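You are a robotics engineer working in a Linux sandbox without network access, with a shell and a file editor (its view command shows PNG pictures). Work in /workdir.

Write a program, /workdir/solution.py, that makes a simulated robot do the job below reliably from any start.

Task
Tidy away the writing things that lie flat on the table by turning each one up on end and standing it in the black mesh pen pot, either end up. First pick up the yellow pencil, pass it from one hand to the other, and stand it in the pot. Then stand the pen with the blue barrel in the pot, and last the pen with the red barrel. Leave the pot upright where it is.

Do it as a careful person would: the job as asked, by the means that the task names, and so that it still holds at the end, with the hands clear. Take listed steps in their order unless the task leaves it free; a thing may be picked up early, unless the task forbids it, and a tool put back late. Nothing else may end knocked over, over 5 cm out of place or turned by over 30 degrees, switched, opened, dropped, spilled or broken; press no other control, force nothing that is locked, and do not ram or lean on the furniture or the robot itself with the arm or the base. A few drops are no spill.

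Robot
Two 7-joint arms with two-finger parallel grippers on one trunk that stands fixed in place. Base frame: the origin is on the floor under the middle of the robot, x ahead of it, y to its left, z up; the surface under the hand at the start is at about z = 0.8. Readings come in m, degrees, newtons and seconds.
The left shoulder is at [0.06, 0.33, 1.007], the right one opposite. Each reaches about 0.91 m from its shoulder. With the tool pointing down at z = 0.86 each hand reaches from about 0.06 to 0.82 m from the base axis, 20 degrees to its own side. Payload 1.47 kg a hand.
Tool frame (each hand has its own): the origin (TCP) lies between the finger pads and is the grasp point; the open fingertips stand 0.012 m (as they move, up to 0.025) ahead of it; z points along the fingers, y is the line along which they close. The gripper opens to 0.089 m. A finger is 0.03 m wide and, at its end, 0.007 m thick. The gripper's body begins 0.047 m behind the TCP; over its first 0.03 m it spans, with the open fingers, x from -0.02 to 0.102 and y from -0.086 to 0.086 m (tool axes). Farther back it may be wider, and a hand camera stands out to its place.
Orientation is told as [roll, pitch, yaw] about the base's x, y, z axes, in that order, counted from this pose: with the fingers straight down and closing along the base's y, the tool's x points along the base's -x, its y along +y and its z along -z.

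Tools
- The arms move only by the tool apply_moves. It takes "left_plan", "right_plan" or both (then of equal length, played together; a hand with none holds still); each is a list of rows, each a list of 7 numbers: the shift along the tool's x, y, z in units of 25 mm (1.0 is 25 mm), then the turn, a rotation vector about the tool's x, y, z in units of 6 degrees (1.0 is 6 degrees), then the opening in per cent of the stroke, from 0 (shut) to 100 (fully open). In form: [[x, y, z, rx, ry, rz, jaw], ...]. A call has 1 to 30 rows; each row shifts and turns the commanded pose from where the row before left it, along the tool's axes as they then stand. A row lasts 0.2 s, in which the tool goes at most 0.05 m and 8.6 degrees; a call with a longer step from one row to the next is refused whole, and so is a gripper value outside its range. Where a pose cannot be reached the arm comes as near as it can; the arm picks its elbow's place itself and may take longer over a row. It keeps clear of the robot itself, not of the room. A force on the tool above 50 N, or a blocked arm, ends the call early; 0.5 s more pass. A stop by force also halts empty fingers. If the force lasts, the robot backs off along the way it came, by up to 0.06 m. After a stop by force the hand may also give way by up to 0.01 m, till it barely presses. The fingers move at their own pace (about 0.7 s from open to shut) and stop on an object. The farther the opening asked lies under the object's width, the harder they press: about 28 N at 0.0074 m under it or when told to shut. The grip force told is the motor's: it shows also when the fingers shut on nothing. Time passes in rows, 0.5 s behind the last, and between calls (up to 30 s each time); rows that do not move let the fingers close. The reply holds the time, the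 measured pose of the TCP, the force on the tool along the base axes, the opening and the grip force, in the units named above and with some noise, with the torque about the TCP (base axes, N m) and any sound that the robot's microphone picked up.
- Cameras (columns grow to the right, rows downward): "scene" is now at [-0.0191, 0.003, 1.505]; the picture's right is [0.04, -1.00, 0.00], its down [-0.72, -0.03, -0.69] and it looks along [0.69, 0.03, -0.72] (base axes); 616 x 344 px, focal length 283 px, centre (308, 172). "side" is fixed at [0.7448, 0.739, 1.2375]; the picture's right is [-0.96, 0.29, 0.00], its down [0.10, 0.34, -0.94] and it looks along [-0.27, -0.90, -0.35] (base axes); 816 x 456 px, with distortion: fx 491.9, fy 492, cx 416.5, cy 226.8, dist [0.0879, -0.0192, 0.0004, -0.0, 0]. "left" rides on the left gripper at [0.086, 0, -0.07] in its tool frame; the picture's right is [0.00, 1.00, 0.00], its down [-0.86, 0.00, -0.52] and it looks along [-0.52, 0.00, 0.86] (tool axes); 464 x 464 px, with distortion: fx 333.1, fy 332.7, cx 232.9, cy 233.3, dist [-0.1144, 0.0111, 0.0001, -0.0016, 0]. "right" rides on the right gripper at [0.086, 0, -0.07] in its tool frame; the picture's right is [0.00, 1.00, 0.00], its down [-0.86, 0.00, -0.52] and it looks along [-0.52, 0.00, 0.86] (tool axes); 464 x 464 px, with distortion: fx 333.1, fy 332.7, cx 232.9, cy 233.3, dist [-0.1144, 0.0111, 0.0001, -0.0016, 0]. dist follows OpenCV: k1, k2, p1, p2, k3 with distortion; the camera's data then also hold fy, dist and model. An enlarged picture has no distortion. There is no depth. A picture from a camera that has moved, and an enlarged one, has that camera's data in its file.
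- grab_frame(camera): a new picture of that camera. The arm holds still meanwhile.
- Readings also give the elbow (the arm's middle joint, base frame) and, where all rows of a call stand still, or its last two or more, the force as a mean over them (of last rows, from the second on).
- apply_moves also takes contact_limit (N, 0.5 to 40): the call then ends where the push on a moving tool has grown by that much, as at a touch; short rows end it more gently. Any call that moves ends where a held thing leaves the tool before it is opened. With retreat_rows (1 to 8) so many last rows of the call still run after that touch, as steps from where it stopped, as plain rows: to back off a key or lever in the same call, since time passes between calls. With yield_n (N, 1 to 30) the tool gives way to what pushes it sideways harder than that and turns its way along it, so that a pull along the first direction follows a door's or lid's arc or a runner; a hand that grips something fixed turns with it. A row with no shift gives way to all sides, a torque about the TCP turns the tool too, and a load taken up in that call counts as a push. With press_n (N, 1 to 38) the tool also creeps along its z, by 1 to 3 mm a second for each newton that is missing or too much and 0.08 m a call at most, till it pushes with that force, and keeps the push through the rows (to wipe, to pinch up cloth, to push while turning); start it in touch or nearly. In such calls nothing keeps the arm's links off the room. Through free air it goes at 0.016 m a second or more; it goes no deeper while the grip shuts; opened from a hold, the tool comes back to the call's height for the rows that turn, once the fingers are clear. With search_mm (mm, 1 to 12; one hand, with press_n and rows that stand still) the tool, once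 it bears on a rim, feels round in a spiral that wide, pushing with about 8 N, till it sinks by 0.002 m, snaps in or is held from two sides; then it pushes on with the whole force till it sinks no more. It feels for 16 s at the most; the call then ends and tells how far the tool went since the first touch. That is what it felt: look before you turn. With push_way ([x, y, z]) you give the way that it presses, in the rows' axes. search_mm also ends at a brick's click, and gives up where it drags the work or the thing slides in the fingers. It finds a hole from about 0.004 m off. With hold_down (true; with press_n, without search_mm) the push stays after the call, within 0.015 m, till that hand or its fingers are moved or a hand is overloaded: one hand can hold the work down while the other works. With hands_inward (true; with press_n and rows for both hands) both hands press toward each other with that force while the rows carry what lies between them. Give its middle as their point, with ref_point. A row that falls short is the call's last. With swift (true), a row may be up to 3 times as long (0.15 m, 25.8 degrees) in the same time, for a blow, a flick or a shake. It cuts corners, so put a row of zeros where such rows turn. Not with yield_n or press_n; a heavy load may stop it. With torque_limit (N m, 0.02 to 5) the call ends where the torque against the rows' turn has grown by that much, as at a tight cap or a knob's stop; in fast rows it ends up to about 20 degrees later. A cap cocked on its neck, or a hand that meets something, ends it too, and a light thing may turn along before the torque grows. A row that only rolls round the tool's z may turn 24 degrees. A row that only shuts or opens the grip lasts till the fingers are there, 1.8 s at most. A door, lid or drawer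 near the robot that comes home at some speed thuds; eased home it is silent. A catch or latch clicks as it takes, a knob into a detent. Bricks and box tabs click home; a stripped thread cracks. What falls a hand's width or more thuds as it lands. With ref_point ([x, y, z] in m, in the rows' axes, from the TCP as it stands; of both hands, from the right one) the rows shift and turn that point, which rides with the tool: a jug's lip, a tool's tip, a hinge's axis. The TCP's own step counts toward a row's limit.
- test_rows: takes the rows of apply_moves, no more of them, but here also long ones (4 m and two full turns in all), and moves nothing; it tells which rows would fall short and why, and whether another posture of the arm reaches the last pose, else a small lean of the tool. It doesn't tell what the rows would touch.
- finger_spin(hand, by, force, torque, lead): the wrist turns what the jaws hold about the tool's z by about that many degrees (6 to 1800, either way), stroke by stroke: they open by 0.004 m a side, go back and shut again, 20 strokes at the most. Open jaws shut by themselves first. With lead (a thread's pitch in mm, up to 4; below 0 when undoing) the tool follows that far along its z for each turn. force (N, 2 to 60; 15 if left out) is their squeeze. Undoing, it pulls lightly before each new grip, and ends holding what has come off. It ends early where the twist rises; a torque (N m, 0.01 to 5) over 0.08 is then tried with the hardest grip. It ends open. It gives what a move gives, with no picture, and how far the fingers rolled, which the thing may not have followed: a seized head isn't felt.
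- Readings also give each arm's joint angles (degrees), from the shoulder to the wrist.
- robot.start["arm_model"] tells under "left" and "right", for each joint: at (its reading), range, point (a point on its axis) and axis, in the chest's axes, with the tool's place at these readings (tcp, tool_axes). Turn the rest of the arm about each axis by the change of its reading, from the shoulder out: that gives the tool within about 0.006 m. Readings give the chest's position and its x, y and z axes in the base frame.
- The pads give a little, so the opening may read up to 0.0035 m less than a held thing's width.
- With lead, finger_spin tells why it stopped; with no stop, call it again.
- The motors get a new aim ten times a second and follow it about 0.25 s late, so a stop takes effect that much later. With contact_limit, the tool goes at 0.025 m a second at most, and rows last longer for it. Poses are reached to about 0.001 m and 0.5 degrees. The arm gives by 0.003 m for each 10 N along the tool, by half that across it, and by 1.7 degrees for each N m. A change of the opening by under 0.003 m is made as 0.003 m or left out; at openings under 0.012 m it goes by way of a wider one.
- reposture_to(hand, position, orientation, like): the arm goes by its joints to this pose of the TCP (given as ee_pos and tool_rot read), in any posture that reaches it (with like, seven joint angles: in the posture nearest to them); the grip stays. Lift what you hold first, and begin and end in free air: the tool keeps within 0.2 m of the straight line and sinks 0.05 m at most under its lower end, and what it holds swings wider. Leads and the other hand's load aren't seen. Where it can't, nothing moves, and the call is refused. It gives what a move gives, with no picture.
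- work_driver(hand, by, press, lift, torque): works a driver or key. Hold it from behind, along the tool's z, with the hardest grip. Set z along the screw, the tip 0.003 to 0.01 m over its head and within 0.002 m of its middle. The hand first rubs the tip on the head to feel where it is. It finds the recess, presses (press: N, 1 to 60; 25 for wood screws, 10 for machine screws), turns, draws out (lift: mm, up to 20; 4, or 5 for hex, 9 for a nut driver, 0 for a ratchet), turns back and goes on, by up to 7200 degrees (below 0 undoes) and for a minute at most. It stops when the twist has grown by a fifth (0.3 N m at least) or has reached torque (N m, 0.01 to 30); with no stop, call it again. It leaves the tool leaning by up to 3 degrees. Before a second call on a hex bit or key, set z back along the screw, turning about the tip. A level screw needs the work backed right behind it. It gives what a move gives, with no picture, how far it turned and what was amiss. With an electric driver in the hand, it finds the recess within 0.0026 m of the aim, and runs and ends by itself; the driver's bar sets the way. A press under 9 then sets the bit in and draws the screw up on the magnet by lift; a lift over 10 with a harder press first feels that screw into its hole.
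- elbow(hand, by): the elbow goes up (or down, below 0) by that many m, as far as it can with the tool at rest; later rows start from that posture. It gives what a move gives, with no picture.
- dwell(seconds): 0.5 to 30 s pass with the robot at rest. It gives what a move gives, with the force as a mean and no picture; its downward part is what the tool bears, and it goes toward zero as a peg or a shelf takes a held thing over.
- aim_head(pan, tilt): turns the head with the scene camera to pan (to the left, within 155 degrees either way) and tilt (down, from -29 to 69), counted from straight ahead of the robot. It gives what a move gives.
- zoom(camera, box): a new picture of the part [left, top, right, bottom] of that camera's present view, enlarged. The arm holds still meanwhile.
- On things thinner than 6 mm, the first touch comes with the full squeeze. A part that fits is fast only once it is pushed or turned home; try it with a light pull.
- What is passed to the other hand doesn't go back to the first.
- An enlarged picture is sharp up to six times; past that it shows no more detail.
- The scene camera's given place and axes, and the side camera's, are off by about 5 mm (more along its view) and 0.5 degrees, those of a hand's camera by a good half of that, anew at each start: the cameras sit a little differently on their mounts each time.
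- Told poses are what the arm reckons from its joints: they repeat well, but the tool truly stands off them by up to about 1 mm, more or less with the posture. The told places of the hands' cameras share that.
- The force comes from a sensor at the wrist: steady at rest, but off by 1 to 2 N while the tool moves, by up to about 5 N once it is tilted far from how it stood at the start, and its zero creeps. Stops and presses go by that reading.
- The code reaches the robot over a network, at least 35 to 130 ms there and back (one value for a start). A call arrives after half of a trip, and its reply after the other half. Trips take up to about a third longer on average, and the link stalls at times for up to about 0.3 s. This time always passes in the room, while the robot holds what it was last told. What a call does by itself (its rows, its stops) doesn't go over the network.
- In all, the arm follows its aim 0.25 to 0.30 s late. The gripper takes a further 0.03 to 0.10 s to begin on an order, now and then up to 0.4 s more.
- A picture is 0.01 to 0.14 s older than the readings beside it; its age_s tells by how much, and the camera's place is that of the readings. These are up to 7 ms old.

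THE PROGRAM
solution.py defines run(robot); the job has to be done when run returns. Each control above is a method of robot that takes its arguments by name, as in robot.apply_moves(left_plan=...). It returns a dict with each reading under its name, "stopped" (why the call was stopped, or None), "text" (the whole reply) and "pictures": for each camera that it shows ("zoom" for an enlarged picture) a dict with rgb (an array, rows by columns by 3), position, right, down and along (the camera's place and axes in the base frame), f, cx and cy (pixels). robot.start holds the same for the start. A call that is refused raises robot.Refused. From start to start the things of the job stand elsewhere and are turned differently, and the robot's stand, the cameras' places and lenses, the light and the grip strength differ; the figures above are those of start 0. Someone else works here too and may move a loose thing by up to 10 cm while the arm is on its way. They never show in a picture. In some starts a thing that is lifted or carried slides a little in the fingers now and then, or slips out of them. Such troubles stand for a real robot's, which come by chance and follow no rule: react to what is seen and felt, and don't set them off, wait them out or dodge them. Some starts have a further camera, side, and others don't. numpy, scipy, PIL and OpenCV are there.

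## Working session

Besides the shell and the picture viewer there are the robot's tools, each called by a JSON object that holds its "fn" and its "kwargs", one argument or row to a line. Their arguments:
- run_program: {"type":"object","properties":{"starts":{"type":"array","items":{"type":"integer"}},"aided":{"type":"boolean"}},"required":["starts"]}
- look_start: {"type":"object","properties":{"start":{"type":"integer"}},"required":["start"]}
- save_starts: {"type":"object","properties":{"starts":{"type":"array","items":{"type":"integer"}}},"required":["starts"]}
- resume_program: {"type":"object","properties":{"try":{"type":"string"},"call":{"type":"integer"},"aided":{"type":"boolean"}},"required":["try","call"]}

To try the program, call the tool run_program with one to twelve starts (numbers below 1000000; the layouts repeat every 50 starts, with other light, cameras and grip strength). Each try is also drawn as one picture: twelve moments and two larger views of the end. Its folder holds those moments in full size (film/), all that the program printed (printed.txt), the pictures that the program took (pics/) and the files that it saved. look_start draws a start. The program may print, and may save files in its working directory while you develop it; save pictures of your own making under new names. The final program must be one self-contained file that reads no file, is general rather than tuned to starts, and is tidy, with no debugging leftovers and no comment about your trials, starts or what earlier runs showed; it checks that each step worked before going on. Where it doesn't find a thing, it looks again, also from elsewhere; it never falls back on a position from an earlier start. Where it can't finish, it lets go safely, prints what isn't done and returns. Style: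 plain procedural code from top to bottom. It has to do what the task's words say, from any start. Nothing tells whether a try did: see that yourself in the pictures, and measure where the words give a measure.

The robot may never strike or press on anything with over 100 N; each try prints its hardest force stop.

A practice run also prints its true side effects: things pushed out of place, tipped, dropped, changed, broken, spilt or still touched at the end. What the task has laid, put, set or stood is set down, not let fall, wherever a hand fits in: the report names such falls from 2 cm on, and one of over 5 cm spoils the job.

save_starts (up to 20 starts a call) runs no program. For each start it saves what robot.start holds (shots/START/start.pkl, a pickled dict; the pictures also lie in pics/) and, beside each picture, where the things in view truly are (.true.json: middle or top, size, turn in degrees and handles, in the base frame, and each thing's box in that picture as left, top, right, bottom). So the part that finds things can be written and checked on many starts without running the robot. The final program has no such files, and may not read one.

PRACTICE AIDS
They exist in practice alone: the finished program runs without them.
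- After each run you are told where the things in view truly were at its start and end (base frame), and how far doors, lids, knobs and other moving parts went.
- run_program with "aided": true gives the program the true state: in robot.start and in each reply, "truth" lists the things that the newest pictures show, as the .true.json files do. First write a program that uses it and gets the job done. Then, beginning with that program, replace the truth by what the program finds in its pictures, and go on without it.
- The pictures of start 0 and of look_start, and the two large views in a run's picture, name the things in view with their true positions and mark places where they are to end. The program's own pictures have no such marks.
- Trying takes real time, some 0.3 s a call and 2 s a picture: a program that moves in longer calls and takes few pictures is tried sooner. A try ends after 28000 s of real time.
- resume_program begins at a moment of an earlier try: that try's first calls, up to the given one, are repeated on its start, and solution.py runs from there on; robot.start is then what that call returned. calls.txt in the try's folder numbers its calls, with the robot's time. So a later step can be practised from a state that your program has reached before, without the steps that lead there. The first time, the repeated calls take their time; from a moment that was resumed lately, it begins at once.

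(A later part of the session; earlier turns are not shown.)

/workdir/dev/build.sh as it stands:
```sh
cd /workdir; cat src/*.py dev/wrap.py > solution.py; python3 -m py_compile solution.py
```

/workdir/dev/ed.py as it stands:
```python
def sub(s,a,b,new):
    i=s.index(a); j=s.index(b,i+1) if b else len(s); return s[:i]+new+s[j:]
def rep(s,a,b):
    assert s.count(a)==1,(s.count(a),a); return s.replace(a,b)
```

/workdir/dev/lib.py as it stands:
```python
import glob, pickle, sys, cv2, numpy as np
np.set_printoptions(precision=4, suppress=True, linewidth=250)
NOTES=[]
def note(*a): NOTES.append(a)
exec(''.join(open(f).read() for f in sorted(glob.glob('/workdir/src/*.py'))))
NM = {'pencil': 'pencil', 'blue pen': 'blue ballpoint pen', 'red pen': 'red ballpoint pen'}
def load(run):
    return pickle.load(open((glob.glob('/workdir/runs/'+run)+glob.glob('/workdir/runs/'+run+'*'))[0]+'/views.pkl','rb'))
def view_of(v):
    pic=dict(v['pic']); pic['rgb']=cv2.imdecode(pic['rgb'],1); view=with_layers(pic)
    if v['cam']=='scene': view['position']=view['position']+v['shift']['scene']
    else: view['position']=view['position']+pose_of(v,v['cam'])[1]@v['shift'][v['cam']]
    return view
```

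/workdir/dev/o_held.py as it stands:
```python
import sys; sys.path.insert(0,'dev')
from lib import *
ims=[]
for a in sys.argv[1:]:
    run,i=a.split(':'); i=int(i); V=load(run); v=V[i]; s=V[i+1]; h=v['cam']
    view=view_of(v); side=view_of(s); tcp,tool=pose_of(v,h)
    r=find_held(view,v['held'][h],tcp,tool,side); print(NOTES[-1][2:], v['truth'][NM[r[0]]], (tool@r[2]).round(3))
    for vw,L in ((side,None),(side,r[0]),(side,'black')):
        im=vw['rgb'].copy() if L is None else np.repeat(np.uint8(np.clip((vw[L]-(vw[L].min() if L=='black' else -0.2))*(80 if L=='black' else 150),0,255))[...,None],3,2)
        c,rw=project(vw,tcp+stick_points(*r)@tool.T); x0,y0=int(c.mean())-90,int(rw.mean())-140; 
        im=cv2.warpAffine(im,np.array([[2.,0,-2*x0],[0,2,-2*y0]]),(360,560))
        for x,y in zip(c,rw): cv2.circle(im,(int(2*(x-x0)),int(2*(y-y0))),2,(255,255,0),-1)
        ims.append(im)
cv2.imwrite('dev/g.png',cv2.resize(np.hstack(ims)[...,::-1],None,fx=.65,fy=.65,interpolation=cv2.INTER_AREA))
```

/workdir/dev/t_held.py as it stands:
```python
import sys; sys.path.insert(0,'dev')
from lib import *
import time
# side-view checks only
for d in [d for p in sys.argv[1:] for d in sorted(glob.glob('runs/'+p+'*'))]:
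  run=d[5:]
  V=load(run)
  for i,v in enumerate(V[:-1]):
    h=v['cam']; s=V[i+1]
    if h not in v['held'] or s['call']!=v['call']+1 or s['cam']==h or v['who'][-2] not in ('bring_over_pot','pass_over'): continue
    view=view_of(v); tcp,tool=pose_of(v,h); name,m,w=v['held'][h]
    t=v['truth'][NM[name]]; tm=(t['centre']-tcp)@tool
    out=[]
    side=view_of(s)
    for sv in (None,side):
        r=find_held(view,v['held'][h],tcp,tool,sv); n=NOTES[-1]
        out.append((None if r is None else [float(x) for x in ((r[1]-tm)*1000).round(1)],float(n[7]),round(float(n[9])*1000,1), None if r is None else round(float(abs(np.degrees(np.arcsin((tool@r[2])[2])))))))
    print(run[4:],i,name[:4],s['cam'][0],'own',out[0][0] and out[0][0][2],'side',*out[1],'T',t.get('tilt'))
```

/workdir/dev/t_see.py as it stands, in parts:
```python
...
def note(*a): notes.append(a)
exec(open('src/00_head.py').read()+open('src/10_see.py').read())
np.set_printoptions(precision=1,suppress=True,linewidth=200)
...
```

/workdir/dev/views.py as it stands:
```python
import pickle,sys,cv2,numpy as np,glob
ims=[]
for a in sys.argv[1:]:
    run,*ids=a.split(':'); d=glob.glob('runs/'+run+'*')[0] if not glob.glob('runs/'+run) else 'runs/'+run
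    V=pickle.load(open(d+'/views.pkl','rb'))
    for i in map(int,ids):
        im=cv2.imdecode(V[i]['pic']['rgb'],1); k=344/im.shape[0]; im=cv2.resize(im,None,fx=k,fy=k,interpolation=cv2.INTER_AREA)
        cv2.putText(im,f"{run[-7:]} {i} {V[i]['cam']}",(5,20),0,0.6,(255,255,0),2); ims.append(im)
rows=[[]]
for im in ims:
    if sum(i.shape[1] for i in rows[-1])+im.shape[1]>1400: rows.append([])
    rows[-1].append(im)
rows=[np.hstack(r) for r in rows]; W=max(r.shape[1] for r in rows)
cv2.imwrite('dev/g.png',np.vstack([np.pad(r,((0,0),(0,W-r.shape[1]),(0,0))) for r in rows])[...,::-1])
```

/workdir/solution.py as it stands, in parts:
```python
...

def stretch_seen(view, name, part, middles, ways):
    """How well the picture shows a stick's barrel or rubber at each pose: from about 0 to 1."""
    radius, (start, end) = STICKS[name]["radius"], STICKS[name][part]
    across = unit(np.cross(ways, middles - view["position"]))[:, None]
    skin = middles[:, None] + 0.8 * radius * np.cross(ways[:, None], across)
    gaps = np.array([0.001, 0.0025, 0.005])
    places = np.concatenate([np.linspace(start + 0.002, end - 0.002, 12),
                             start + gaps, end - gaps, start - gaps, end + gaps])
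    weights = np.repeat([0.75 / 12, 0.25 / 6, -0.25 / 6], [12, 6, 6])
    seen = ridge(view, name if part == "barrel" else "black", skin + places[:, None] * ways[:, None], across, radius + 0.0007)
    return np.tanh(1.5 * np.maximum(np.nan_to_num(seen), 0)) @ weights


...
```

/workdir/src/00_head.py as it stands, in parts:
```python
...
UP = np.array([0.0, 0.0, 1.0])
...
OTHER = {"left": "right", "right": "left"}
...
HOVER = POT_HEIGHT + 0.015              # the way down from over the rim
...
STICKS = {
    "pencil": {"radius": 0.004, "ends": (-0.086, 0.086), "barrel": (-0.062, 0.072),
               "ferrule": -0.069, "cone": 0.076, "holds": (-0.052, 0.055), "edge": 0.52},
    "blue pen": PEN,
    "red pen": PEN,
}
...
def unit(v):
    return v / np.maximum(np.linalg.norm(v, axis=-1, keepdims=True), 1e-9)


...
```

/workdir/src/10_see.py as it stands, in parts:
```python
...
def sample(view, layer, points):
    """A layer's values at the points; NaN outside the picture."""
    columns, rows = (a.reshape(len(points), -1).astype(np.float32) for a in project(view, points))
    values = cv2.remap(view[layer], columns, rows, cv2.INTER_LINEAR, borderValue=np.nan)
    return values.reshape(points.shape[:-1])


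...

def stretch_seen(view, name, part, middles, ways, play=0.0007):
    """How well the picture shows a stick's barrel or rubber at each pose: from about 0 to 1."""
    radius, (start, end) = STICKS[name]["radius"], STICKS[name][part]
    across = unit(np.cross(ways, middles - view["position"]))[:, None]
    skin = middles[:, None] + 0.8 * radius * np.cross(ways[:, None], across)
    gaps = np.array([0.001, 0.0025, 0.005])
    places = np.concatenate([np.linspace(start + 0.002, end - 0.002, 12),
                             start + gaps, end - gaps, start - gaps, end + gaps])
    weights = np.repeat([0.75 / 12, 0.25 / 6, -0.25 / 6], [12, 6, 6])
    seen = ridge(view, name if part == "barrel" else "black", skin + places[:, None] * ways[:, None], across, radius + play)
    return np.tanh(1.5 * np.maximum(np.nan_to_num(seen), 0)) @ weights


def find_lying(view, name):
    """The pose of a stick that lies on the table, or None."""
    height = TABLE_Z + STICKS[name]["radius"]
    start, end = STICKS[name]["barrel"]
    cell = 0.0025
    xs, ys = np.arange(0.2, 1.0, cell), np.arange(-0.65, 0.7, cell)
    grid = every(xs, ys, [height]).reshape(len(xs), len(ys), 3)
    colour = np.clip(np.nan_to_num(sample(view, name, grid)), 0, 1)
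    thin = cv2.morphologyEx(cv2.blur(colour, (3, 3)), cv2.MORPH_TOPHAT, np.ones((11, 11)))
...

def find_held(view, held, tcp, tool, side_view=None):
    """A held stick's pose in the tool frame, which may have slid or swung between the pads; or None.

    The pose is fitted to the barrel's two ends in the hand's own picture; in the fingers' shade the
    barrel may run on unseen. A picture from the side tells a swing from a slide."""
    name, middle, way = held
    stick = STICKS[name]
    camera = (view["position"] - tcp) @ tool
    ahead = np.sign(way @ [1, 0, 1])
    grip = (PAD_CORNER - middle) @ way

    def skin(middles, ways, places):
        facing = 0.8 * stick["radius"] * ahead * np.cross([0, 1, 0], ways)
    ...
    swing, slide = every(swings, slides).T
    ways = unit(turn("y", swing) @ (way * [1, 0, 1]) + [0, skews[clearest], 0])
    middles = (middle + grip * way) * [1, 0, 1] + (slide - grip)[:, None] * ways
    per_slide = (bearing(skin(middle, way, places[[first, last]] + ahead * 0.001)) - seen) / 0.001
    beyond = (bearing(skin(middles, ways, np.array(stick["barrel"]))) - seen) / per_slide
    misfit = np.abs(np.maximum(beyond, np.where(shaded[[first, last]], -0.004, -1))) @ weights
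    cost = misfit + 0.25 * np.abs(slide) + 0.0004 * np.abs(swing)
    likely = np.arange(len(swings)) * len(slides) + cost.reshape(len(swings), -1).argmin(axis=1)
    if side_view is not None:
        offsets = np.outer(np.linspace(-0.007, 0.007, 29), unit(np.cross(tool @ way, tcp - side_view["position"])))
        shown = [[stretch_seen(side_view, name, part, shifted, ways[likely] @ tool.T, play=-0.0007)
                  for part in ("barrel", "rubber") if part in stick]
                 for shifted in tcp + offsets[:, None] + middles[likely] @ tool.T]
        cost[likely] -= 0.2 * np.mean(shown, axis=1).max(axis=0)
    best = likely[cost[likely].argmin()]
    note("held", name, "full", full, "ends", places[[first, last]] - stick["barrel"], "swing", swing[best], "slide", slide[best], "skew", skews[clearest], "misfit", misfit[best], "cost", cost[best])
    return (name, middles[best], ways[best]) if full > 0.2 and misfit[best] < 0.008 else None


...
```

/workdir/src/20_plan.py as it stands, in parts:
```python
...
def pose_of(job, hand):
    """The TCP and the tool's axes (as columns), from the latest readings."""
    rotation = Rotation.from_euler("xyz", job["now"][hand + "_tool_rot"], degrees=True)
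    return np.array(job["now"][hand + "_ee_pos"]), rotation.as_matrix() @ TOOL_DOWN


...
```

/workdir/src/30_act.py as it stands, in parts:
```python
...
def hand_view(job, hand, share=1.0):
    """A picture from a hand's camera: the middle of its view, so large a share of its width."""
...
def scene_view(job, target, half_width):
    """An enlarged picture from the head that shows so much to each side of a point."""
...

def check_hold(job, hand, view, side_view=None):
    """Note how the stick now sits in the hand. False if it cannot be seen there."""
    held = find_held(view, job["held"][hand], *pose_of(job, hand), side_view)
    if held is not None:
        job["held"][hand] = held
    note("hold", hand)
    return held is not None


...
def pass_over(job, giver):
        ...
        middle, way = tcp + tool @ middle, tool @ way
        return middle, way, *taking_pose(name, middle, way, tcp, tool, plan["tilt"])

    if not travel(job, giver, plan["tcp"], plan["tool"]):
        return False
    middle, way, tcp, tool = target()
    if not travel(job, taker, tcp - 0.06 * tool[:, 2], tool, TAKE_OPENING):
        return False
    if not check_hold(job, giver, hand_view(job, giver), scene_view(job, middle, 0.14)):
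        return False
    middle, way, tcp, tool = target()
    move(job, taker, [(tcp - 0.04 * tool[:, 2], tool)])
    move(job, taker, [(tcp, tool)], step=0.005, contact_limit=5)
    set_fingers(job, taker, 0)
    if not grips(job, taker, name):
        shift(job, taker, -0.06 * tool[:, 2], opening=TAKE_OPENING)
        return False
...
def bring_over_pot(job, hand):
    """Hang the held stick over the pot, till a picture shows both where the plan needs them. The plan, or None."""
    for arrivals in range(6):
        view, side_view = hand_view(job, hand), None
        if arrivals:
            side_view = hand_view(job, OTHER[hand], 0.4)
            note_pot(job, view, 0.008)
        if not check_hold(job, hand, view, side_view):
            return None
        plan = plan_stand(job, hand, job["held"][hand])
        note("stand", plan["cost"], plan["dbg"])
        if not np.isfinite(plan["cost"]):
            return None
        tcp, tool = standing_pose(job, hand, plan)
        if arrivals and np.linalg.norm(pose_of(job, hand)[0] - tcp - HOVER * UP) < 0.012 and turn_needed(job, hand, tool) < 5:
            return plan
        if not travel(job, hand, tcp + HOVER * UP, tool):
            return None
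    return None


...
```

```bash
cd /workdir && python3 - <<'EOF'
import sys; sys.path.insert(0,'dev')
from ed import *
s=open('src/10_see.py').read()
s=rep(s,'def stretch_seen(view, name, part, middles, ways, play=0.0007):','def stretch_seen(view, name, part, middles, ways):')
s=rep(s,'across, radius + play)','across, radius + 0.0007)')
s=rep(s,'def find_lying(','''def sides_seen(view, name, middles, ways):
    """How sharply the picture shows the long sides of a stick's barrel and rubber at each pose."""
    stick = STICKS[name]
    across = unit(np.cross(ways, middles - view["position"]))[:, None]
    steps = []
    for (part, layer), side in itertools.product((("barrel", name), ("rubber", "black")), (-1, 1)):
        if part in stick:
            points = middles[:, None] + np.arange(*stick[part], 0.003)[:, None] * ways[:, None]
            inner, outer = (sample(view, layer, points + side * (stick["radius"] + gap) * across)
                            for gap in (-0.0015, 0.0012))
            steps.append(np.clip(np.nan_to_num(inner - outer), 0, 1.5))
    return np.hstack(steps).mean(axis=1)


def find_lying(''')
s=sub(s,'''        shown = [[stretch''','''    best = likely[cost''','''        cost[likely] -= 0.2 * np.max([sides_seen(side_view, name, shifted, ways[likely] @ tool.T)
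                                      for shifted in tcp + offsets[:, None] + middles[likely] @ tool.T], axis=0)
''')
open('src/10_see.py','w').write(s)
EOF
python3 dev/t_held.py 014 013 | cut -c1-200 | tr -d ',[]' | awk '{printf "%s:%s %s z=%s sw=%s | ", $1,$2,$3,$10,$11; n++; s+=$10*$10} END{print sqrt(s/n)}'
```

```text
start19:14 penc z=-2.8 sw=0.5 | start19:26 penc z=-0.1 sw=-0.25 | start19:36 blue z=0.9 sw=-0.25 | start19:46 red z=0.4 sw=-3.75 | start19:48 red z=-3.3 sw=-2.0 | start23:10 penc z=-0.2 sw=-0.25 | start23:36 penc z=-2.3 sw=0.25 | start23:46 blue z=0.5 sw=-0.25 | start23:56 red z=1.1 sw=-7.25 | start24:11 penc z=-1.5 sw=-0.25 | start24:21 blue z=-1.6 sw=-0.25 | start25:10 penc z=0.4 sw=-1.25 | start25:13 penc z=-1.2 sw=0.0 | start25:23 blue z=-1.8 sw=0.75 | start25:33 red z=4.2 sw=-7.25 | start25:35 red z=-0.9 sw=-10.75 | start25:39 red z=-2.7 sw=-10.0 | start25:41 red z=-4.2 sw=0.25 | start25:43 red z=-4.0 sw=-0.75 | start25:53 red z=3.0 sw=-6.25 | start25:55 red z=2.3 sw=-11.0 | start13:14 penc z=0.1 sw=-1.0 | start13:17 penc z=4.2 sw=-2.0 | start13:26 blue z=-0.6 sw=1.0 | start13:35 red z=-0.7 sw=-0.75 | start13:37 red z=-0.4 sw=-2.75 | start15:16 penc z=-1.4 sw=-0.25 | start15:19 penc z=-0.1 sw=-0.25 | start15:28 blue z=2.7 sw=-1.0 | start15:30 blue z=3.1 sw=0.5 | start15:39 red z=-0.2 sw=-10.5 | start15:41 red z=1.1 sw=1.25 | start17:21 penc z=-1.1 sw=0.0 | start17:24 penc z=-0.1 sw=2.5 | start17:33 blue z=0.9 sw=-0.5 | start17:42 red z=-1.5 sw=-0.75 | start17:44 red z=-2.4 sw=0.25 | start18:12 penc z=2.4 sw=-2.25 | start18:15 penc z=-1.1 sw=0.75 | start18:24 blue z=0.7 sw=-2.25 | start18:36 red z=1.3 sw=1.0 | start21:16 penc z=0.5 sw=-0.5 | start21:19 penc z=-0.8 sw=0.25 | start21:28 blue z=-1.9 sw=0.25 | start21:40 red z=-2.6 sw=0.25 | 1.99472
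```

```bash
cd /workdir && bash dev/build.sh && timeout 500 python3 dev/t_lying.py 014_start25 014_start23 2>&1 | tail -12 | cut -c1-200
```

```text
pencil scene 4 score pct [0.87 0.87 0.88] abs err 50/95 [[2.6, 1.0, 0.2], [3.3, 1.8, 0.4]]
pencil hand 9 score pct [0.84 0.86 0.91] abs err 50/95 [[1.2, 1.1, 0.4], [2.0, 1.7, 1.4]]
blue pen scene 7 score pct [0.83 0.83 0.84] abs err 50/95 [[3.7, 0.8, 0.9], [3.8, 0.9, 1.1]]
blue pen hand 4 score pct [0.75 0.76 0.8 ] abs err 50/95 [[1.4, 1.2, 1.3], [2.5, 1.9, 2.7]]
red pen scene 14 score pct [0.65 0.66 0.74] abs err 50/95 [[4.4, 2.8, 2.3], [4.8, 3.7, 2.9]]
red pen hand 7 score pct [0.75 0.75 0.86] abs err 50/95 [[2.4, 1.0, 0.6], [2.9, 2.0, 1.0]]
014_start23 6 scene pencil 0.59 [   3.3   -1.4 -179.9] False False True
```

{"fn": "run_program", "kwargs": {
  "starts": [24,26,28,29,31,32],
  "aided": true
}}

```text
start 24: the program ran to its end; ended at 244 s after 118 calls; force stops 0; side effects: none; picture: runs/016_start24/film.png
truly, at the start (base frame, m): pencil middle [0.616, 0.337, 0.804], turned -105.0 degrees; pen pot middle [0.488, 0.03, 0.849], turned -6.0 degrees; blue ballpoint pen middle [0.557, -0.146, 0.805], turned -8.0 degrees; red ballpoint pen middle [0.346, -0.131, 0.805], turned 56.0 degrees; red pen button middle [0.308, -0.189, 0.805], slid to -0.0 (shut 0.0, open 0.005); blue pen button middle [0.488, -0.137, 0.805], slid to -0.0 (shut 0.0, open 0.005); teal clipboard latch middle [0.776, -0.048, 1.063], turned to -0.0 degrees (shut 0.0, open 30.0)
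truly, at the end (base frame, m): pencil middle [0.519, 0.028, 0.888], turned -11.0 degrees; pen pot middle [0.488, 0.03, 0.849], turned -6.0 degrees; blue ballpoint pen middle [0.49, 0.027, 0.859], turned -159.0 degrees; red ballpoint pen middle [0.489, 0.059, 0.878], turned 86.0 degrees; visit form middle [0.445, -0.442, 0.8], its own corners [[0.309, -0.329, 0.8], [0.302, -0.545, 0.801], [0.581, -0.555, 0.8], [0.588, -0.339, 0.8]], 100% lying open; lab request pad middle [0.457, 0.615, 0.805], turned -84.0 degrees; rubber stamp middle [0.662, 0.685, 0.839], turned -82.0 degrees; charging dock middle [0.695, -0.65, 0.823], turned -90.0 degrees
truly, parts that move: red pen button slides from 0 (shut) to 5 (open) mm: -0 at the start, -0 to -0 on the way, -0 at the end; blue pen button slides from 0 (shut) to 5 (open) mm: -0 at the start, -0 to -0 on the way, -0 at the end; teal clipboard latch turns from 0 (shut) to 30 (open) degrees: -0 at the start, -0 to -0 on the way, -0 at the end; teal clipboard clip turns from 0 (shut) to 50 (open) degrees: -0 at the start, -0 to -0 on the way, -0 at the end; teal clipboard lid turns from 0 (shut) to 110 (open) degrees: 91.1 at the start, 91.1 to 91.1 on the way, 91.1 at the end; left top drawer slides from 0 (shut) to 420 (open) mm: 0 at the start, 0 to 0 on the way, 0 at the end; ink pad lid turns from 0 (shut) to 115 (open) degrees: -0 at the start, -0 to -0 on the way, -0 at the end; teal clipboard pen flap turns from 0 (shut) to 91 (open) degrees: -0 at the start, -0 to -0 on the way, -0 at the end
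All three stand in the pot.

start 26: the program ran to its end; ended at 308 s after 147 calls; force stops 0; side effects: none; picture: runs/016_start26/film.png
truly, at the start (base frame, m): pencil middle [0.709, 0.199, 0.804], turned 82.0 degrees; pen pot middle [0.707, -0.018, 0.849], turned -9.0 degrees; blue ballpoint pen middle [0.632, -0.097, 0.805], turned -171.0 degrees; red ballpoint pen middle [0.473, -0.089, 0.805], turned 4.0 degrees; red pen button middle [0.403, -0.094, 0.805], slid to -0.0 (shut 0.0, open 0.005); lab request pad middle [0.475, 0.537, 0.805], turned -84.0 degrees; screen cloth middle [0.442, 0.74, 0.801], its own corners [[0.362, 0.815, 0.801], [0.369, 0.67, 0.801], [0.514, 0.67, 0.801], [0.507, 0.814, 0.801]], 100% lying open; ink pad lid middle [0.588, 0.727, 0.814], turned to -0.0 degrees (shut 0.0, open 115.0); ink pad middle [0.59, 0.727, 0.805], turned -90.0 degrees
truly, at the end (base frame, m): pencil middle [0.736, -0.021, 0.887], turned 177.0 degrees; pen pot middle [0.707, -0.018, 0.849], turned -9.0 degrees; blue ballpoint pen middle [0.693, 0.008, 0.878], turned 129.0 degrees; red ballpoint pen middle [0.706, -0.049, 0.875], turned -91.0 degrees; visit form middle [0.495, -0.492, 0.8], its own corners [[0.359, -0.379, 0.8], [0.352, -0.595, 0.801], [0.631, -0.605, 0.8], [0.638, -0.389, 0.8]], 100% lying open; rubber stamp middle [0.68, 0.607, 0.839], turned -82.0 degrees; lab request pad middle [0.475, 0.537, 0.805], turned -84.0 degrees; surface cleaner bottle trigger middle [0.771, 0.768, 0.98], turned to -0.0 degrees (shut 0.0, open 20.0); teal clipboard latch middle [0.826, -0.098, 1.063], turned to -0.0 degrees (shut 0.0, open 30.0); surface cleaner bottle middle [0.775, 0.737, 0.912], turned -82.0 degrees
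truly, parts that move: red pen button slides from 0 (shut) to 5 (open) mm: -0 at the start, -0 to -0 on the way, -0 at the end; ink pad lid turns from 0 (shut) to 115 (open) degrees: -0 at the start, -0 to -0 on the way, -0 at the end; surface cleaner bottle trigger turns from 0 (shut) to 20 (open) degrees: -0 at the start, -0 to -0 on the way, -0 at the end; teal clipboard latch turns from 0 (shut) to 30 (open) degrees: -0 at the start, -0 to -0 on the way, -0 at the end; teal clipboard clip turns from 0 (shut) to 50 (open) degrees: -0 at the start, -0 to -0 on the way, -0 at the end; teal clipboard lid turns from 0 (shut) to 110 (open) degrees: 91.1 at the start, 91.1 to 91.1 on the way, 91.1 at the end; blue pen button slides from 0 (shut) to 5 (open) mm: -0 at the start, -0 to -0 on the way, -0 at the end; left top drawer slides from 0 (shut) to 420 (open) mm: 0 at the start, 0 to 0 on the way, 0 at the end
The pencil slipped out of the right hand.
The pencil slipped out of the right hand.
All three stand in the pot.

start 28: the program ran to its end; ended at 317 s after 157 calls; force stops 0; side effects: none; picture: runs/016_start28/film.png
truly, at the start (base frame, m): pencil middle [0.453, 0.037, 0.804], turned 177.0 degrees; pen pot middle [0.619, 0.021, 0.849], turned 41.0 degrees; blue ballpoint pen middle [0.617, -0.127, 0.805], turned -87.0 degrees; red ballpoint pen middle [0.493, -0.11, 0.805], turned -160.0 degrees; teal clipboard latch middle [0.776, -0.048, 1.063], turned to -0.0 degrees (shut 0.0, open 30.0)
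truly, at the end (base frame, m): pencil middle [0.634, 0.022, 0.875], turned -178.0 degrees; pen pot middle [0.619, 0.021, 0.849], turned 41.0 degrees; blue ballpoint pen middle [0.638, 0.0, 0.878], turned -31.0 degrees; red ballpoint pen middle [0.622, 0.048, 0.878], turned 75.0 degrees; visit form middle [0.445, -0.442, 0.8], its own corners [[0.309, -0.329, 0.8], [0.302, -0.545, 0.801], [0.581, -0.555, 0.8], [0.588, -0.339, 0.8]], 100% lying open; lab request pad middle [0.569, 0.615, 0.805], turned -84.0 degrees; charging dock middle [0.695, -0.65, 0.823], turned -90.0 degrees; teal clipboard clip middle [0.76, 0.097, 0.941], turned to -0.0 degrees (shut 0.0, open 50.0)
truly, parts that move: teal clipboard latch turns from 0 (shut) to 30 (open) degrees: -0 at the start, -0 to -0 on the way, -0 at the end; teal clipboard clip turns from 0 (shut) to 50 (open) degrees: -0 at the start, -0 to -0 on the way, -0 at the end; teal clipboard lid turns from 0 (shut) to 110 (open) degrees: 91.1 at the start, 91.1 to 91.1 on the way, 91.1 at the end; blue pen button slides from 0 (shut) to 5 (open) mm: -0 at the start, -0 to -0 on the way, -0 at the end; red pen button slides from 0 (shut) to 5 (open) mm: -0 at the start, -0 to -0 on the way, -0 at the end; black pen button slides from 0 (shut) to 5 (open) mm: -0 at the start, -0 to -0 on the way, -0 at the end; teal clipboard pen flap turns from 0 (shut) to 91 (open) degrees: -0 at the start, -0 to -0 on the way, -0 at the end
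The pencil slipped out of the right hand.
The pencil slipped out of the left hand.
All three stand in the pot.

start 29: the program ran to its end; ended at 312 s after 149 calls; force stops 0; side effects: none; picture: runs/016_start29/film.png
truly, at the start (base frame, m): pencil middle [0.521, 0.292, 0.804], turned -17.0 degrees; pen pot middle [0.666, 0.103, 0.849], turned 85.0 degrees; blue ballpoint pen middle [0.699, -0.068, 0.805], turned -61.0 degrees; red ballpoint pen middle [0.518, -0.11, 0.805], turned 175.0 degrees; red pen button middle [0.588, -0.114, 0.805], slid to -0.0 (shut 0.0, open 0.005); teal clipboard latch middle [0.776, -0.048, 1.063], turned to -0.0 degrees (shut 0.0, open 30.0); teal clipboard lid middle [0.765, -0.025, 0.941], turned to 91.1 degrees (shut 0.0, open 110.0)
truly, at the end (base frame, m): pencil middle [0.683, 0.105, 0.875], turned 161.0 degrees; pen pot middle [0.666, 0.103, 0.849], turned 85.0 degrees; blue ballpoint pen middle [0.662, 0.107, 0.858], turned -116.0 degrees; red ballpoint pen middle [0.68, 0.079, 0.878], turned -55.0 degrees; visit form middle [0.445, -0.442, 0.8], its own corners [[0.309, -0.329, 0.8], [0.302, -0.545, 0.801], [0.581, -0.555, 0.8], [0.588, -0.339, 0.8]], 100% lying open; lab request pad middle [0.547, 0.615, 0.805], turned -84.0 degrees; blue pen button middle [0.678, 0.143, 0.916], slid to -0.0 (shut 0.0, open 0.005); charging dock middle [0.695, -0.65, 0.823], turned -90.0 degrees; rubber stamp middle [0.752, 0.685, 0.839], turned -82.0 degrees; teal clipboard clip middle [0.76, 0.097, 0.941], turned to -0.0 degrees (shut 0.0, open 50.0)
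truly, parts that move: red pen button slides from 0 (shut) to 5 (open) mm: -0 at the start, -0 to -0 on the way, -0 at the end; teal clipboard latch turns from 0 (shut) to 30 (open) degrees: -0 at the start, -0 to -0 on the way, -0 at the end; teal clipboard lid turns from 0 (shut) to 110 (open) degrees: 91.1 at the start, 91.1 to 91.1 on the way, 91.1 at the end; teal clipboard clip turns from 0 (shut) to 50 (open) degrees: -0 at the start, -0 to -0 on the way, -0 at the end; blue pen button slides from 0 (shut) to 5 (open) mm: -0 at the start, -0 to -0 on the way, -0 at the end; black pen button slides from 0 (shut) to 5 (open) mm: -0 at the start, -0 to -0 on the way, -0 at the end; teal clipboard pen flap turns from 0 (shut) to 91 (open) degrees: -0 at the start, -0 to -0 on the way, -0 at the end; left top drawer slides from 0 (shut) to 420 (open) mm: 0 at the start, 0 to 0 on the way, 0 at the end
All three stand in the pot.

start 31: the program ran to its end; ended at 256 s after 118 calls; force stops 0; side effects: none; picture: runs/016_start31/film.png
truly, at the start (base frame, m): pencil middle [0.766, 0.247, 0.804], turned -26.0 degrees; pen pot middle [0.727, 0.104, 0.849], turned -49.0 degrees; blue ballpoint pen middle [0.734, -0.045, 0.805], turned 164.0 degrees; red ballpoint pen middle [0.588, 0.031, 0.805], turned 154.0 degrees
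truly, at the end (base frame, m): pencil middle [0.753, 0.089, 0.889], turned -29.0 degrees; pen pot middle [0.727, 0.104, 0.849], turned -49.0 degrees; blue ballpoint pen middle [0.75, 0.104, 0.875], turned -7.0 degrees; red ballpoint pen middle [0.713, 0.079, 0.878], turned -129.0 degrees; visit form middle [0.495, -0.392, 0.8], its own corners [[0.359, -0.279, 0.8], [0.352, -0.495, 0.801], [0.631, -0.505, 0.8], [0.638, -0.289, 0.8]], 100% lying open; lab request pad middle [0.597, 0.665, 0.805], turned -84.0 degrees; charging dock middle [0.745, -0.6, 0.823], turned -90.0 degrees; teal clipboard clip middle [0.81, 0.147, 0.941], turned to -0.0 degrees (shut 0.0, open 50.0); lined note sheet middle [0.49, -0.652, 0.8], its own corners [[0.345, -0.552, 0.801], [0.356, -0.767, 0.8], [0.635, -0.753, 0.8], [0.624, -0.537, 0.8]], 100% lying open
truly, parts that move: teal clipboard clip turns from 0 (shut) to 50 (open) degrees: -0 at the start, -0 to -0 on the way, -0 at the end; teal clipboard latch turns from 0 (shut) to 30 (open) degrees: -0 at the start, -0 to -0 on the way, -0 at the end; teal clipboard lid turns from 0 (shut) to 110 (open) degrees: 91.1 at the start, 91.1 to 91.1 on the way, 91.1 at the end; red pen button slides from 0 (shut) to 5 (open) mm: -0 at the start, -0 to -0 on the way, -0 at the end; blue pen button slides from 0 (shut) to 5 (open) mm: -0 at the start, -0 to -0 on the way, -0 at the end; black pen button slides from 0 (shut) to 5 (open) mm: -0 at the start, -0 to -0 on the way, -0 at the end; teal clipboard pen flap turns from 0 (shut) to 91 (open) degrees: -0 at the start, -0 to -0 on the way, -0 at the end
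All three stand in the pot.

start 32: the program ran to its end; ended at 268 s after 124 calls; force stops 0; side effects: none; picture: runs/016_start32/film.png
truly, at the start (base frame, m): pencil middle [0.539, 0.403, 0.804], turned 139.0 degrees; pen pot middle [0.713, 0.197, 0.849], turned 56.0 degrees; blue ballpoint pen middle [0.708, -0.085, 0.805], turned -140.0 degrees; red ballpoint pen middle [0.561, -0.069, 0.805], turned -33.0 degrees; red pen button middle [0.502, -0.032, 0.805], slid to -0.0 (shut 0.0, open 0.005)
truly, at the end (base frame, m): pencil middle [0.726, 0.187, 0.875], turned -34.0 degrees; pen pot middle [0.713, 0.197, 0.849], turned 56.0 degrees; blue ballpoint pen middle [0.71, 0.215, 0.872], turned 123.0 degrees; red ballpoint pen middle [0.709, 0.184, 0.859], turned 152.0 degrees; visit form middle [0.495, -0.392, 0.8], its own corners [[0.359, -0.279, 0.8], [0.352, -0.495, 0.801], [0.631, -0.505, 0.8], [0.638, -0.289, 0.8]], 100% lying open; red pen button middle [0.742, 0.167, 0.918], slid to -0.0 (shut 0.0, open 0.005); lab request pad middle [0.597, 0.665, 0.805], turned -84.0 degrees; teal clipboard clip middle [0.81, 0.147, 0.941], turned to -0.0 degrees (shut 0.0, open 50.0); charging dock middle [0.745, -0.6, 0.823], turned -90.0 degrees; lined note sheet middle [0.49, -0.652, 0.8], its own corners [[0.345, -0.552, 0.801], [0.356, -0.767, 0.8], [0.635, -0.753, 0.8], [0.624, -0.537, 0.8]], 100% lying open; blue pen button middle [0.726, 0.189, 0.809], slid to -0.0 (shut 0.0, open 0.005)
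truly, parts that move: red pen button slides from 0 (shut) to 5 (open) mm: -0 at the start, -0 to -0 on the way, -0 at the end; teal clipboard clip turns from 0 (shut) to 50 (open) degrees: -0 at the start, -0 to -0 on the way, -0 at the end; teal clipboard latch turns from 0 (shut) to 30 (open) degrees: -0 at the start, -0 to -0 on the way, -0 at the end; teal clipboard lid turns from 0 (shut) to 110 (open) degrees: 91.1 at the start, 91.1 to 91.1 on the way, 91.1 at the end; blue pen button slides from 0 (shut) to 5 (open) mm: -0 at the start, -0 to -0 on the way, -0 at the end; black pen button slides from 0 (shut) to 5 (open) mm: -0 at the start, -0 to -0 on the way, -0 at the end; left top drawer slides from 0 (shut) to 420 (open) mm: 0 at the start, 0 to 0 on the way, 0 at the end; teal clipboard pen flap turns from 0 (shut) to 91 (open) degrees: -0 at the start, -0 to -0 on the way, -0 at the end
All three stand in the pot.
```

```bash
cd /workdir && python3 dev/brief.py 016
```

```text
016_start24 P:gripL1 P:gripL0 pass1 st1 st0 rel9 B:gripL3 B:gripL1 st5 SLID(-8.75,1) st4 HOLDERR4 st4 rel9 R:gripL2 R:gripL2 st6 st5 rel17 |OK
016_start26 P:gripL1 P:gripL0 pass1 st1 STOP40:bring_over_pot:the held thing |slipP right hand. P:gripR1 P:gripR0 st1 STOP57:bring_over_pot:the held thing |slipP right hand. P:gripR1 P:gripR0 st1 st0 rel7 B:gripL2 B:gripL1 st6 st6 rel20 R:gripL1 R:gripL0 st5 st4 rel12 |OK
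016_start28 P:gripR1 P:gripR0 pass1 STOP33:pass_over:the held thing |slipP right hand. P:gripR1 P:gripR0 pass1 st1 STOP61:bring_over_pot:the held thing |slipP left hand. P:gripL1 P:gripL0 st1 st0 rel8 B:gripR1 B:gripR0 st5 st4 rel17 R:gripL1 R:gripL0 SLID(-6.5,-0) SLID(-8.5,-0) HOLDERR4 st5 SLID(3.5,-6) HOLDERR7 st4 HOLDERR6 st4 rel21 |OK
016_start29 P:gripL6 P:gripL6 pass1 SLID(-3.25,-2) st2 st1 rel9 B:shiftR2 TIGHT(-0.0077,inf) B:gripL6 B:gripL7 st6 SLID(-11,2) HOLDERR8 st4 SLID(-16.25,8) HOLDERR24 st3 SLID(21,-9) HOLDERR5 st5 SLID(-9.75,3) HOLDERR12 st4 SLID(-7.5,4) HOLDERR19 st3 HOLDERR20 st3 SLID(17.25,-6) st5 SLID(-8.25,2) HOLDERR10 st4 HOLDERR13 st4 rel18 R:gripL2 R:gripL1 st6 st5 rel15 |OK
016_start31 P:gripL2 P:gripL1 pass3 st2 st1 rel6 B:gripR2 B:gripR1 st5 st4 rel15 R:gripR2 R:gripR1 st6 st6 rel21 |OK
016_start32 P:gripL2 P:gripL1 pass1 st3 st2 rel9 B:gripL3 B:gripL3 st5 MISS(0.0013,0.4026,130.2) st4 rel15 REPO R:gripR2 R:gripR1 st6 st5 rel11 |OK
```

View /workdir/runs/016_start24/film.png

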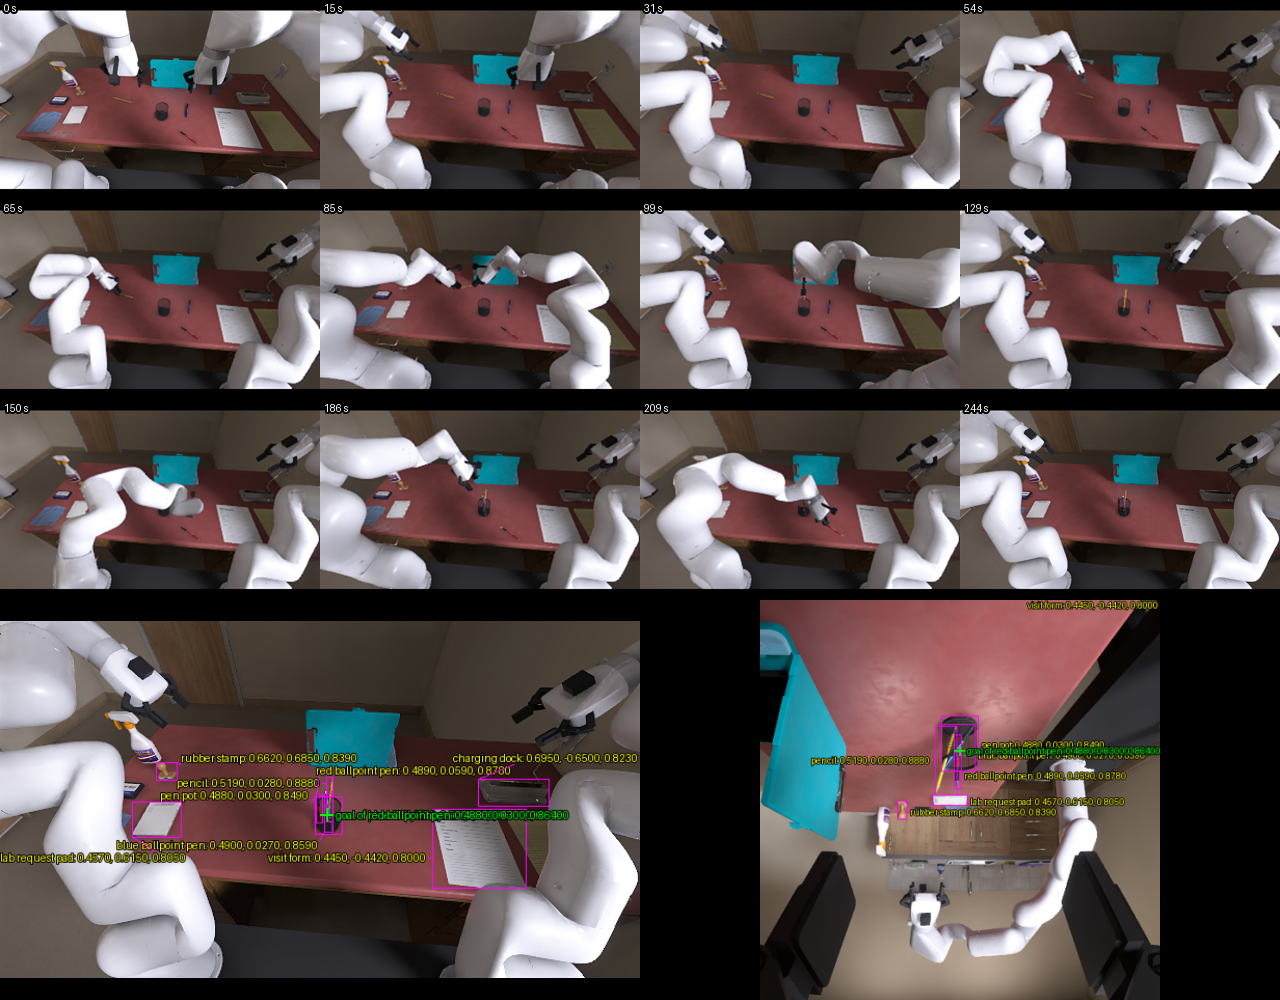

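```bash
cd /workdir && python3 dev/t_held.py 016_start29 016_start28 | cut -c1-120; grep -B3 -A3 "inf))" runs/016_start29/log.txt | cut -c1-220 | head -12;  python3 dev/t_held.py 016_start29 | grep blue | head -2 | awk '{printf "016_start29:%s ", $2}' | xargs python3 dev/o_held.py > /dev/null
```

```text
start29 11 penc s own -1.9 side [-0.7, 0.7, -1.9] 0.0 1.0 0 T 1
start29 14 penc l own 1.8 side [0.2, 0.1, 0.3] 2.5 1.5 80 T 79
start29 34 blue r own -0.5 side [-5.7, 1.7, 8.1] -11.0 1.5 86 T 82
start29 36 blue r own 8.2 side [-11.0, 1.7, 24.1] -16.25 7.5 81 T 71
start29 38 blue r own 23.8 side [-4.8, 1.9, 3.9] 21.0 -9.0 66 T 59
start29 40 blue r own 3.0 side [-7.6, 1.1, 11.2] -9.75 3.0 88 T 76
start29 42 blue r own 12.0 side [-9.7, 2.1, 19.4] -7.5 3.5 89 T 66
start29 45 blue r own 18.9 side [-3.6, 1.5, 4.0] 17.25 -5.5 70 T 63
start29 47 blue r own 3.9 side [-6.6, 1.9, 10.8] -8.25 1.5 89 T 76
start29 49 blue r own 10.2 side [-7.2, 1.2, 12.9] -3.0 1.0 85 T 68
start29 59 red  r own -0.8 side [0.3, -0.3, -2.0] 1.0 1.0 81 T 82
start28 20 penc s own -0.2 side [1.4, 0.3, -0.2] 0.0 0.5 0 T 19
start28 30 penc r own -1.0 side [-1.7, 0.6, 0.7] -0.25 1.0 77 T 77
start28 40 blue l own -1.4 side [0.7, -1.3, -0.8] -0.5 0.0 87 T 87
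start28 52 red  r own 0.5 side [1.0, 0.3, 5.9] 3.5 -5.5 79 T 75
start28 54 red  r own 6.0 side [0.4, 0.4, 6.0] 1.25 0.5 86 T 83
  # held pencil full 0.9875 ends [0 0.0095] swing 0 slide 0 skew 0.005 misfit 0.0039 cost 0.0039 
  # hold left tilt 35.0 mid [32.3 -0.3 53.3] elev 0.1 TRUE mid [32.5 -1 54.4] tilt 0 z [0.86, 0.868]
  # pass 0.8202 (0.48 0.15 0.88 -90 45 0.0389) 
  # travel left [0.4797 0.2071 0.9051] [14.62 -1.094 -13.07 133.5 43.74 55.5 -116.6] (10.97 (1.02 0.52 0.0541 inf)) 
31 78.2 l 30 pass_over>travel>route [0.4972, 0.2365, 1.0197] w 0.0076 F [-0.2, 0.1, -0.8] q [25, 5, -28, 105, 28, 88, 10] inhand [33 -1 55]  
32 83.2 l 22 pass_over>travel>route [0.4799, 0.2076, 0.9054] w 0.0076 F [0.5, 0.0, -0.5] q [27, -1, -26, 134, 43, 55, -116] inhand [33 -1 55]  
  # arrive 0.0007 0.2673 12.78 
--
  # lying blue pen [0.6956 -0.0658 5.208] 0.7368 err [-3.4 2.2 -0.6]
  # lying red pen [0.5214 -0.1075 3.032] 0.7784 err [3.4 2.5 -1.3]
  # pick blue pen right shift 2.147 (1 0 0 -0.01 0.018) 
  # travel right [0.667 -0.013 0.885] [32.78 50.48 -9.906 56.28 7.939 73.82 85.8] (120.3 (0.8 0.52 -0.0077 inf)) 
```

View /workdir/dev/g.png

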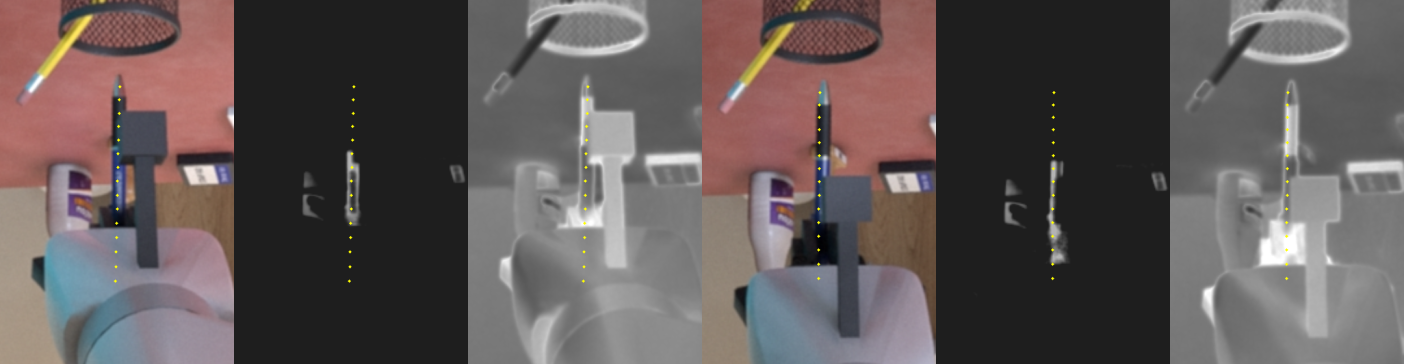

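```bash
cd /workdir && python3 - <<'EOF'
import sys; sys.path.insert(0,'dev')
from ed import *
s=open('src/10_see.py').read()
s=rep(s,'tool, side_view=None):','tool, side_views=()):')
s=rep(s,'A picture from the side tells a swing from a slide.','Pictures from the side tell a swing from a slide.')
s=sub(s,'''    if side_view is not None:''','''    best = likely[cost''','''    for side_view in side_views:
        sight = unit(tcp - side_view["position"])
        offsets = np.outer(np.linspace(-0.007, 0.007, 29), unit(np.cross(tool @ way, sight)))
        shown = [sides_seen(side_view, name, shifted, ways[likely] @ tool.T)
                 for shifted in tcp + offsets[:, None] + middles[likely] @ tool.T]
        cost[likely] -= 0.3 * max(abs(sight @ tool[:, 1]) - 0.3, 0) ** 2 * np.max(shown, axis=0)
''')
open('src/10_see.py','w').write(s)
s=open('src/30_act.py').read()
s=rep(s,'view, side_view=None):','view, side_views=()):')
s=rep(s,'*pose_of(job, hand), side_view)','*pose_of(job, hand), side_views)')
s=rep(s,'scene_view(job, middle, 0.14)):','[scene_view(job, middle, 0.14)]):')
s=rep(s,'view, side_view = hand_view(job, hand), None','view, side_views = hand_view(job, hand), []')
s=rep(s,'side_view = hand_view(job, OTHER[hand], 0.4)','side_views = [hand_view(job, OTHER[hand], 0.4), scene_view(job, job["pot"] + (HOVER + 0.07) * UP, 0.16)]')
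s=rep(s,'check_hold(job, hand, view, side_view):','check_hold(job, hand, view, side_views):')
open('src/30_act.py','w').write(s)
s=open('dev/t_held.py').read()
s=rep(s,"side=view_of(s)\n","side=[view_of(s)]+([view_of(V[i+2])] if i+2<len(V) and V[i+2]['cam']=='scene' and V[i+2]['call']==v['call']+2 else [])\n")
s=rep(s,"(None,side)","((),side)")
open('dev/t_held.py','w').write(s)
EOF
bash dev/build.sh; python3 dev/t_held.py 016 014 | cut -c1-200 | tr -d ',[]' | awk '{if($10*$10>6)printf "%s:%s %s own=%s z=%s sw=%s | ", $1,$2,$3,$6,$10,$11; n++; s+=$10*$10} END{print sqrt(s/n)}'; python3 dev/views.py 016_start28:49:50:51:52:53:54:55
```

```text
start24:24 blue own=-4.1 z=-4.1 sw=0.0 | start24:26 blue own=3.4 z=3.4 sw=0.0 | start28:54 red own=6.0 z=6.0 sw=1.25 | start29:36 blue own=8.2 z=8.2 sw=0.0 | start29:38 blue own=23.8 z=23.8 sw=0.0 | start29:40 blue own=3.0 z=3.0 sw=0.0 | start29:42 blue own=12.0 z=12.0 sw=0.0 | start29:45 blue own=18.9 z=18.9 sw=0.75 | start29:47 blue own=3.9 z=3.9 sw=0.0 | start29:49 blue own=10.2 z=10.2 sw=0.0 | start31:19 penc own=-2.0 z=-3.7 sw=1.25 | start19:48 red own=-5.2 z=-3.3 sw=-2.0 | start23:56 red own=-6.1 z=-6.1 sw=0.0 | start25:35 red own=-9.5 z=-9.5 sw=0.0 | start25:39 red own=-10.4 z=-3.4 sw=-9.0 | start25:41 red own=-4.1 z=-4.2 sw=0.25 | start25:43 red own=-4.8 z=-4.8 sw=0.0 | start25:53 red own=-3.3 z=-3.3 sw=0.0 | start25:55 red own=-8.0 z=-8.0 sw=0.0 | 5.54009
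```

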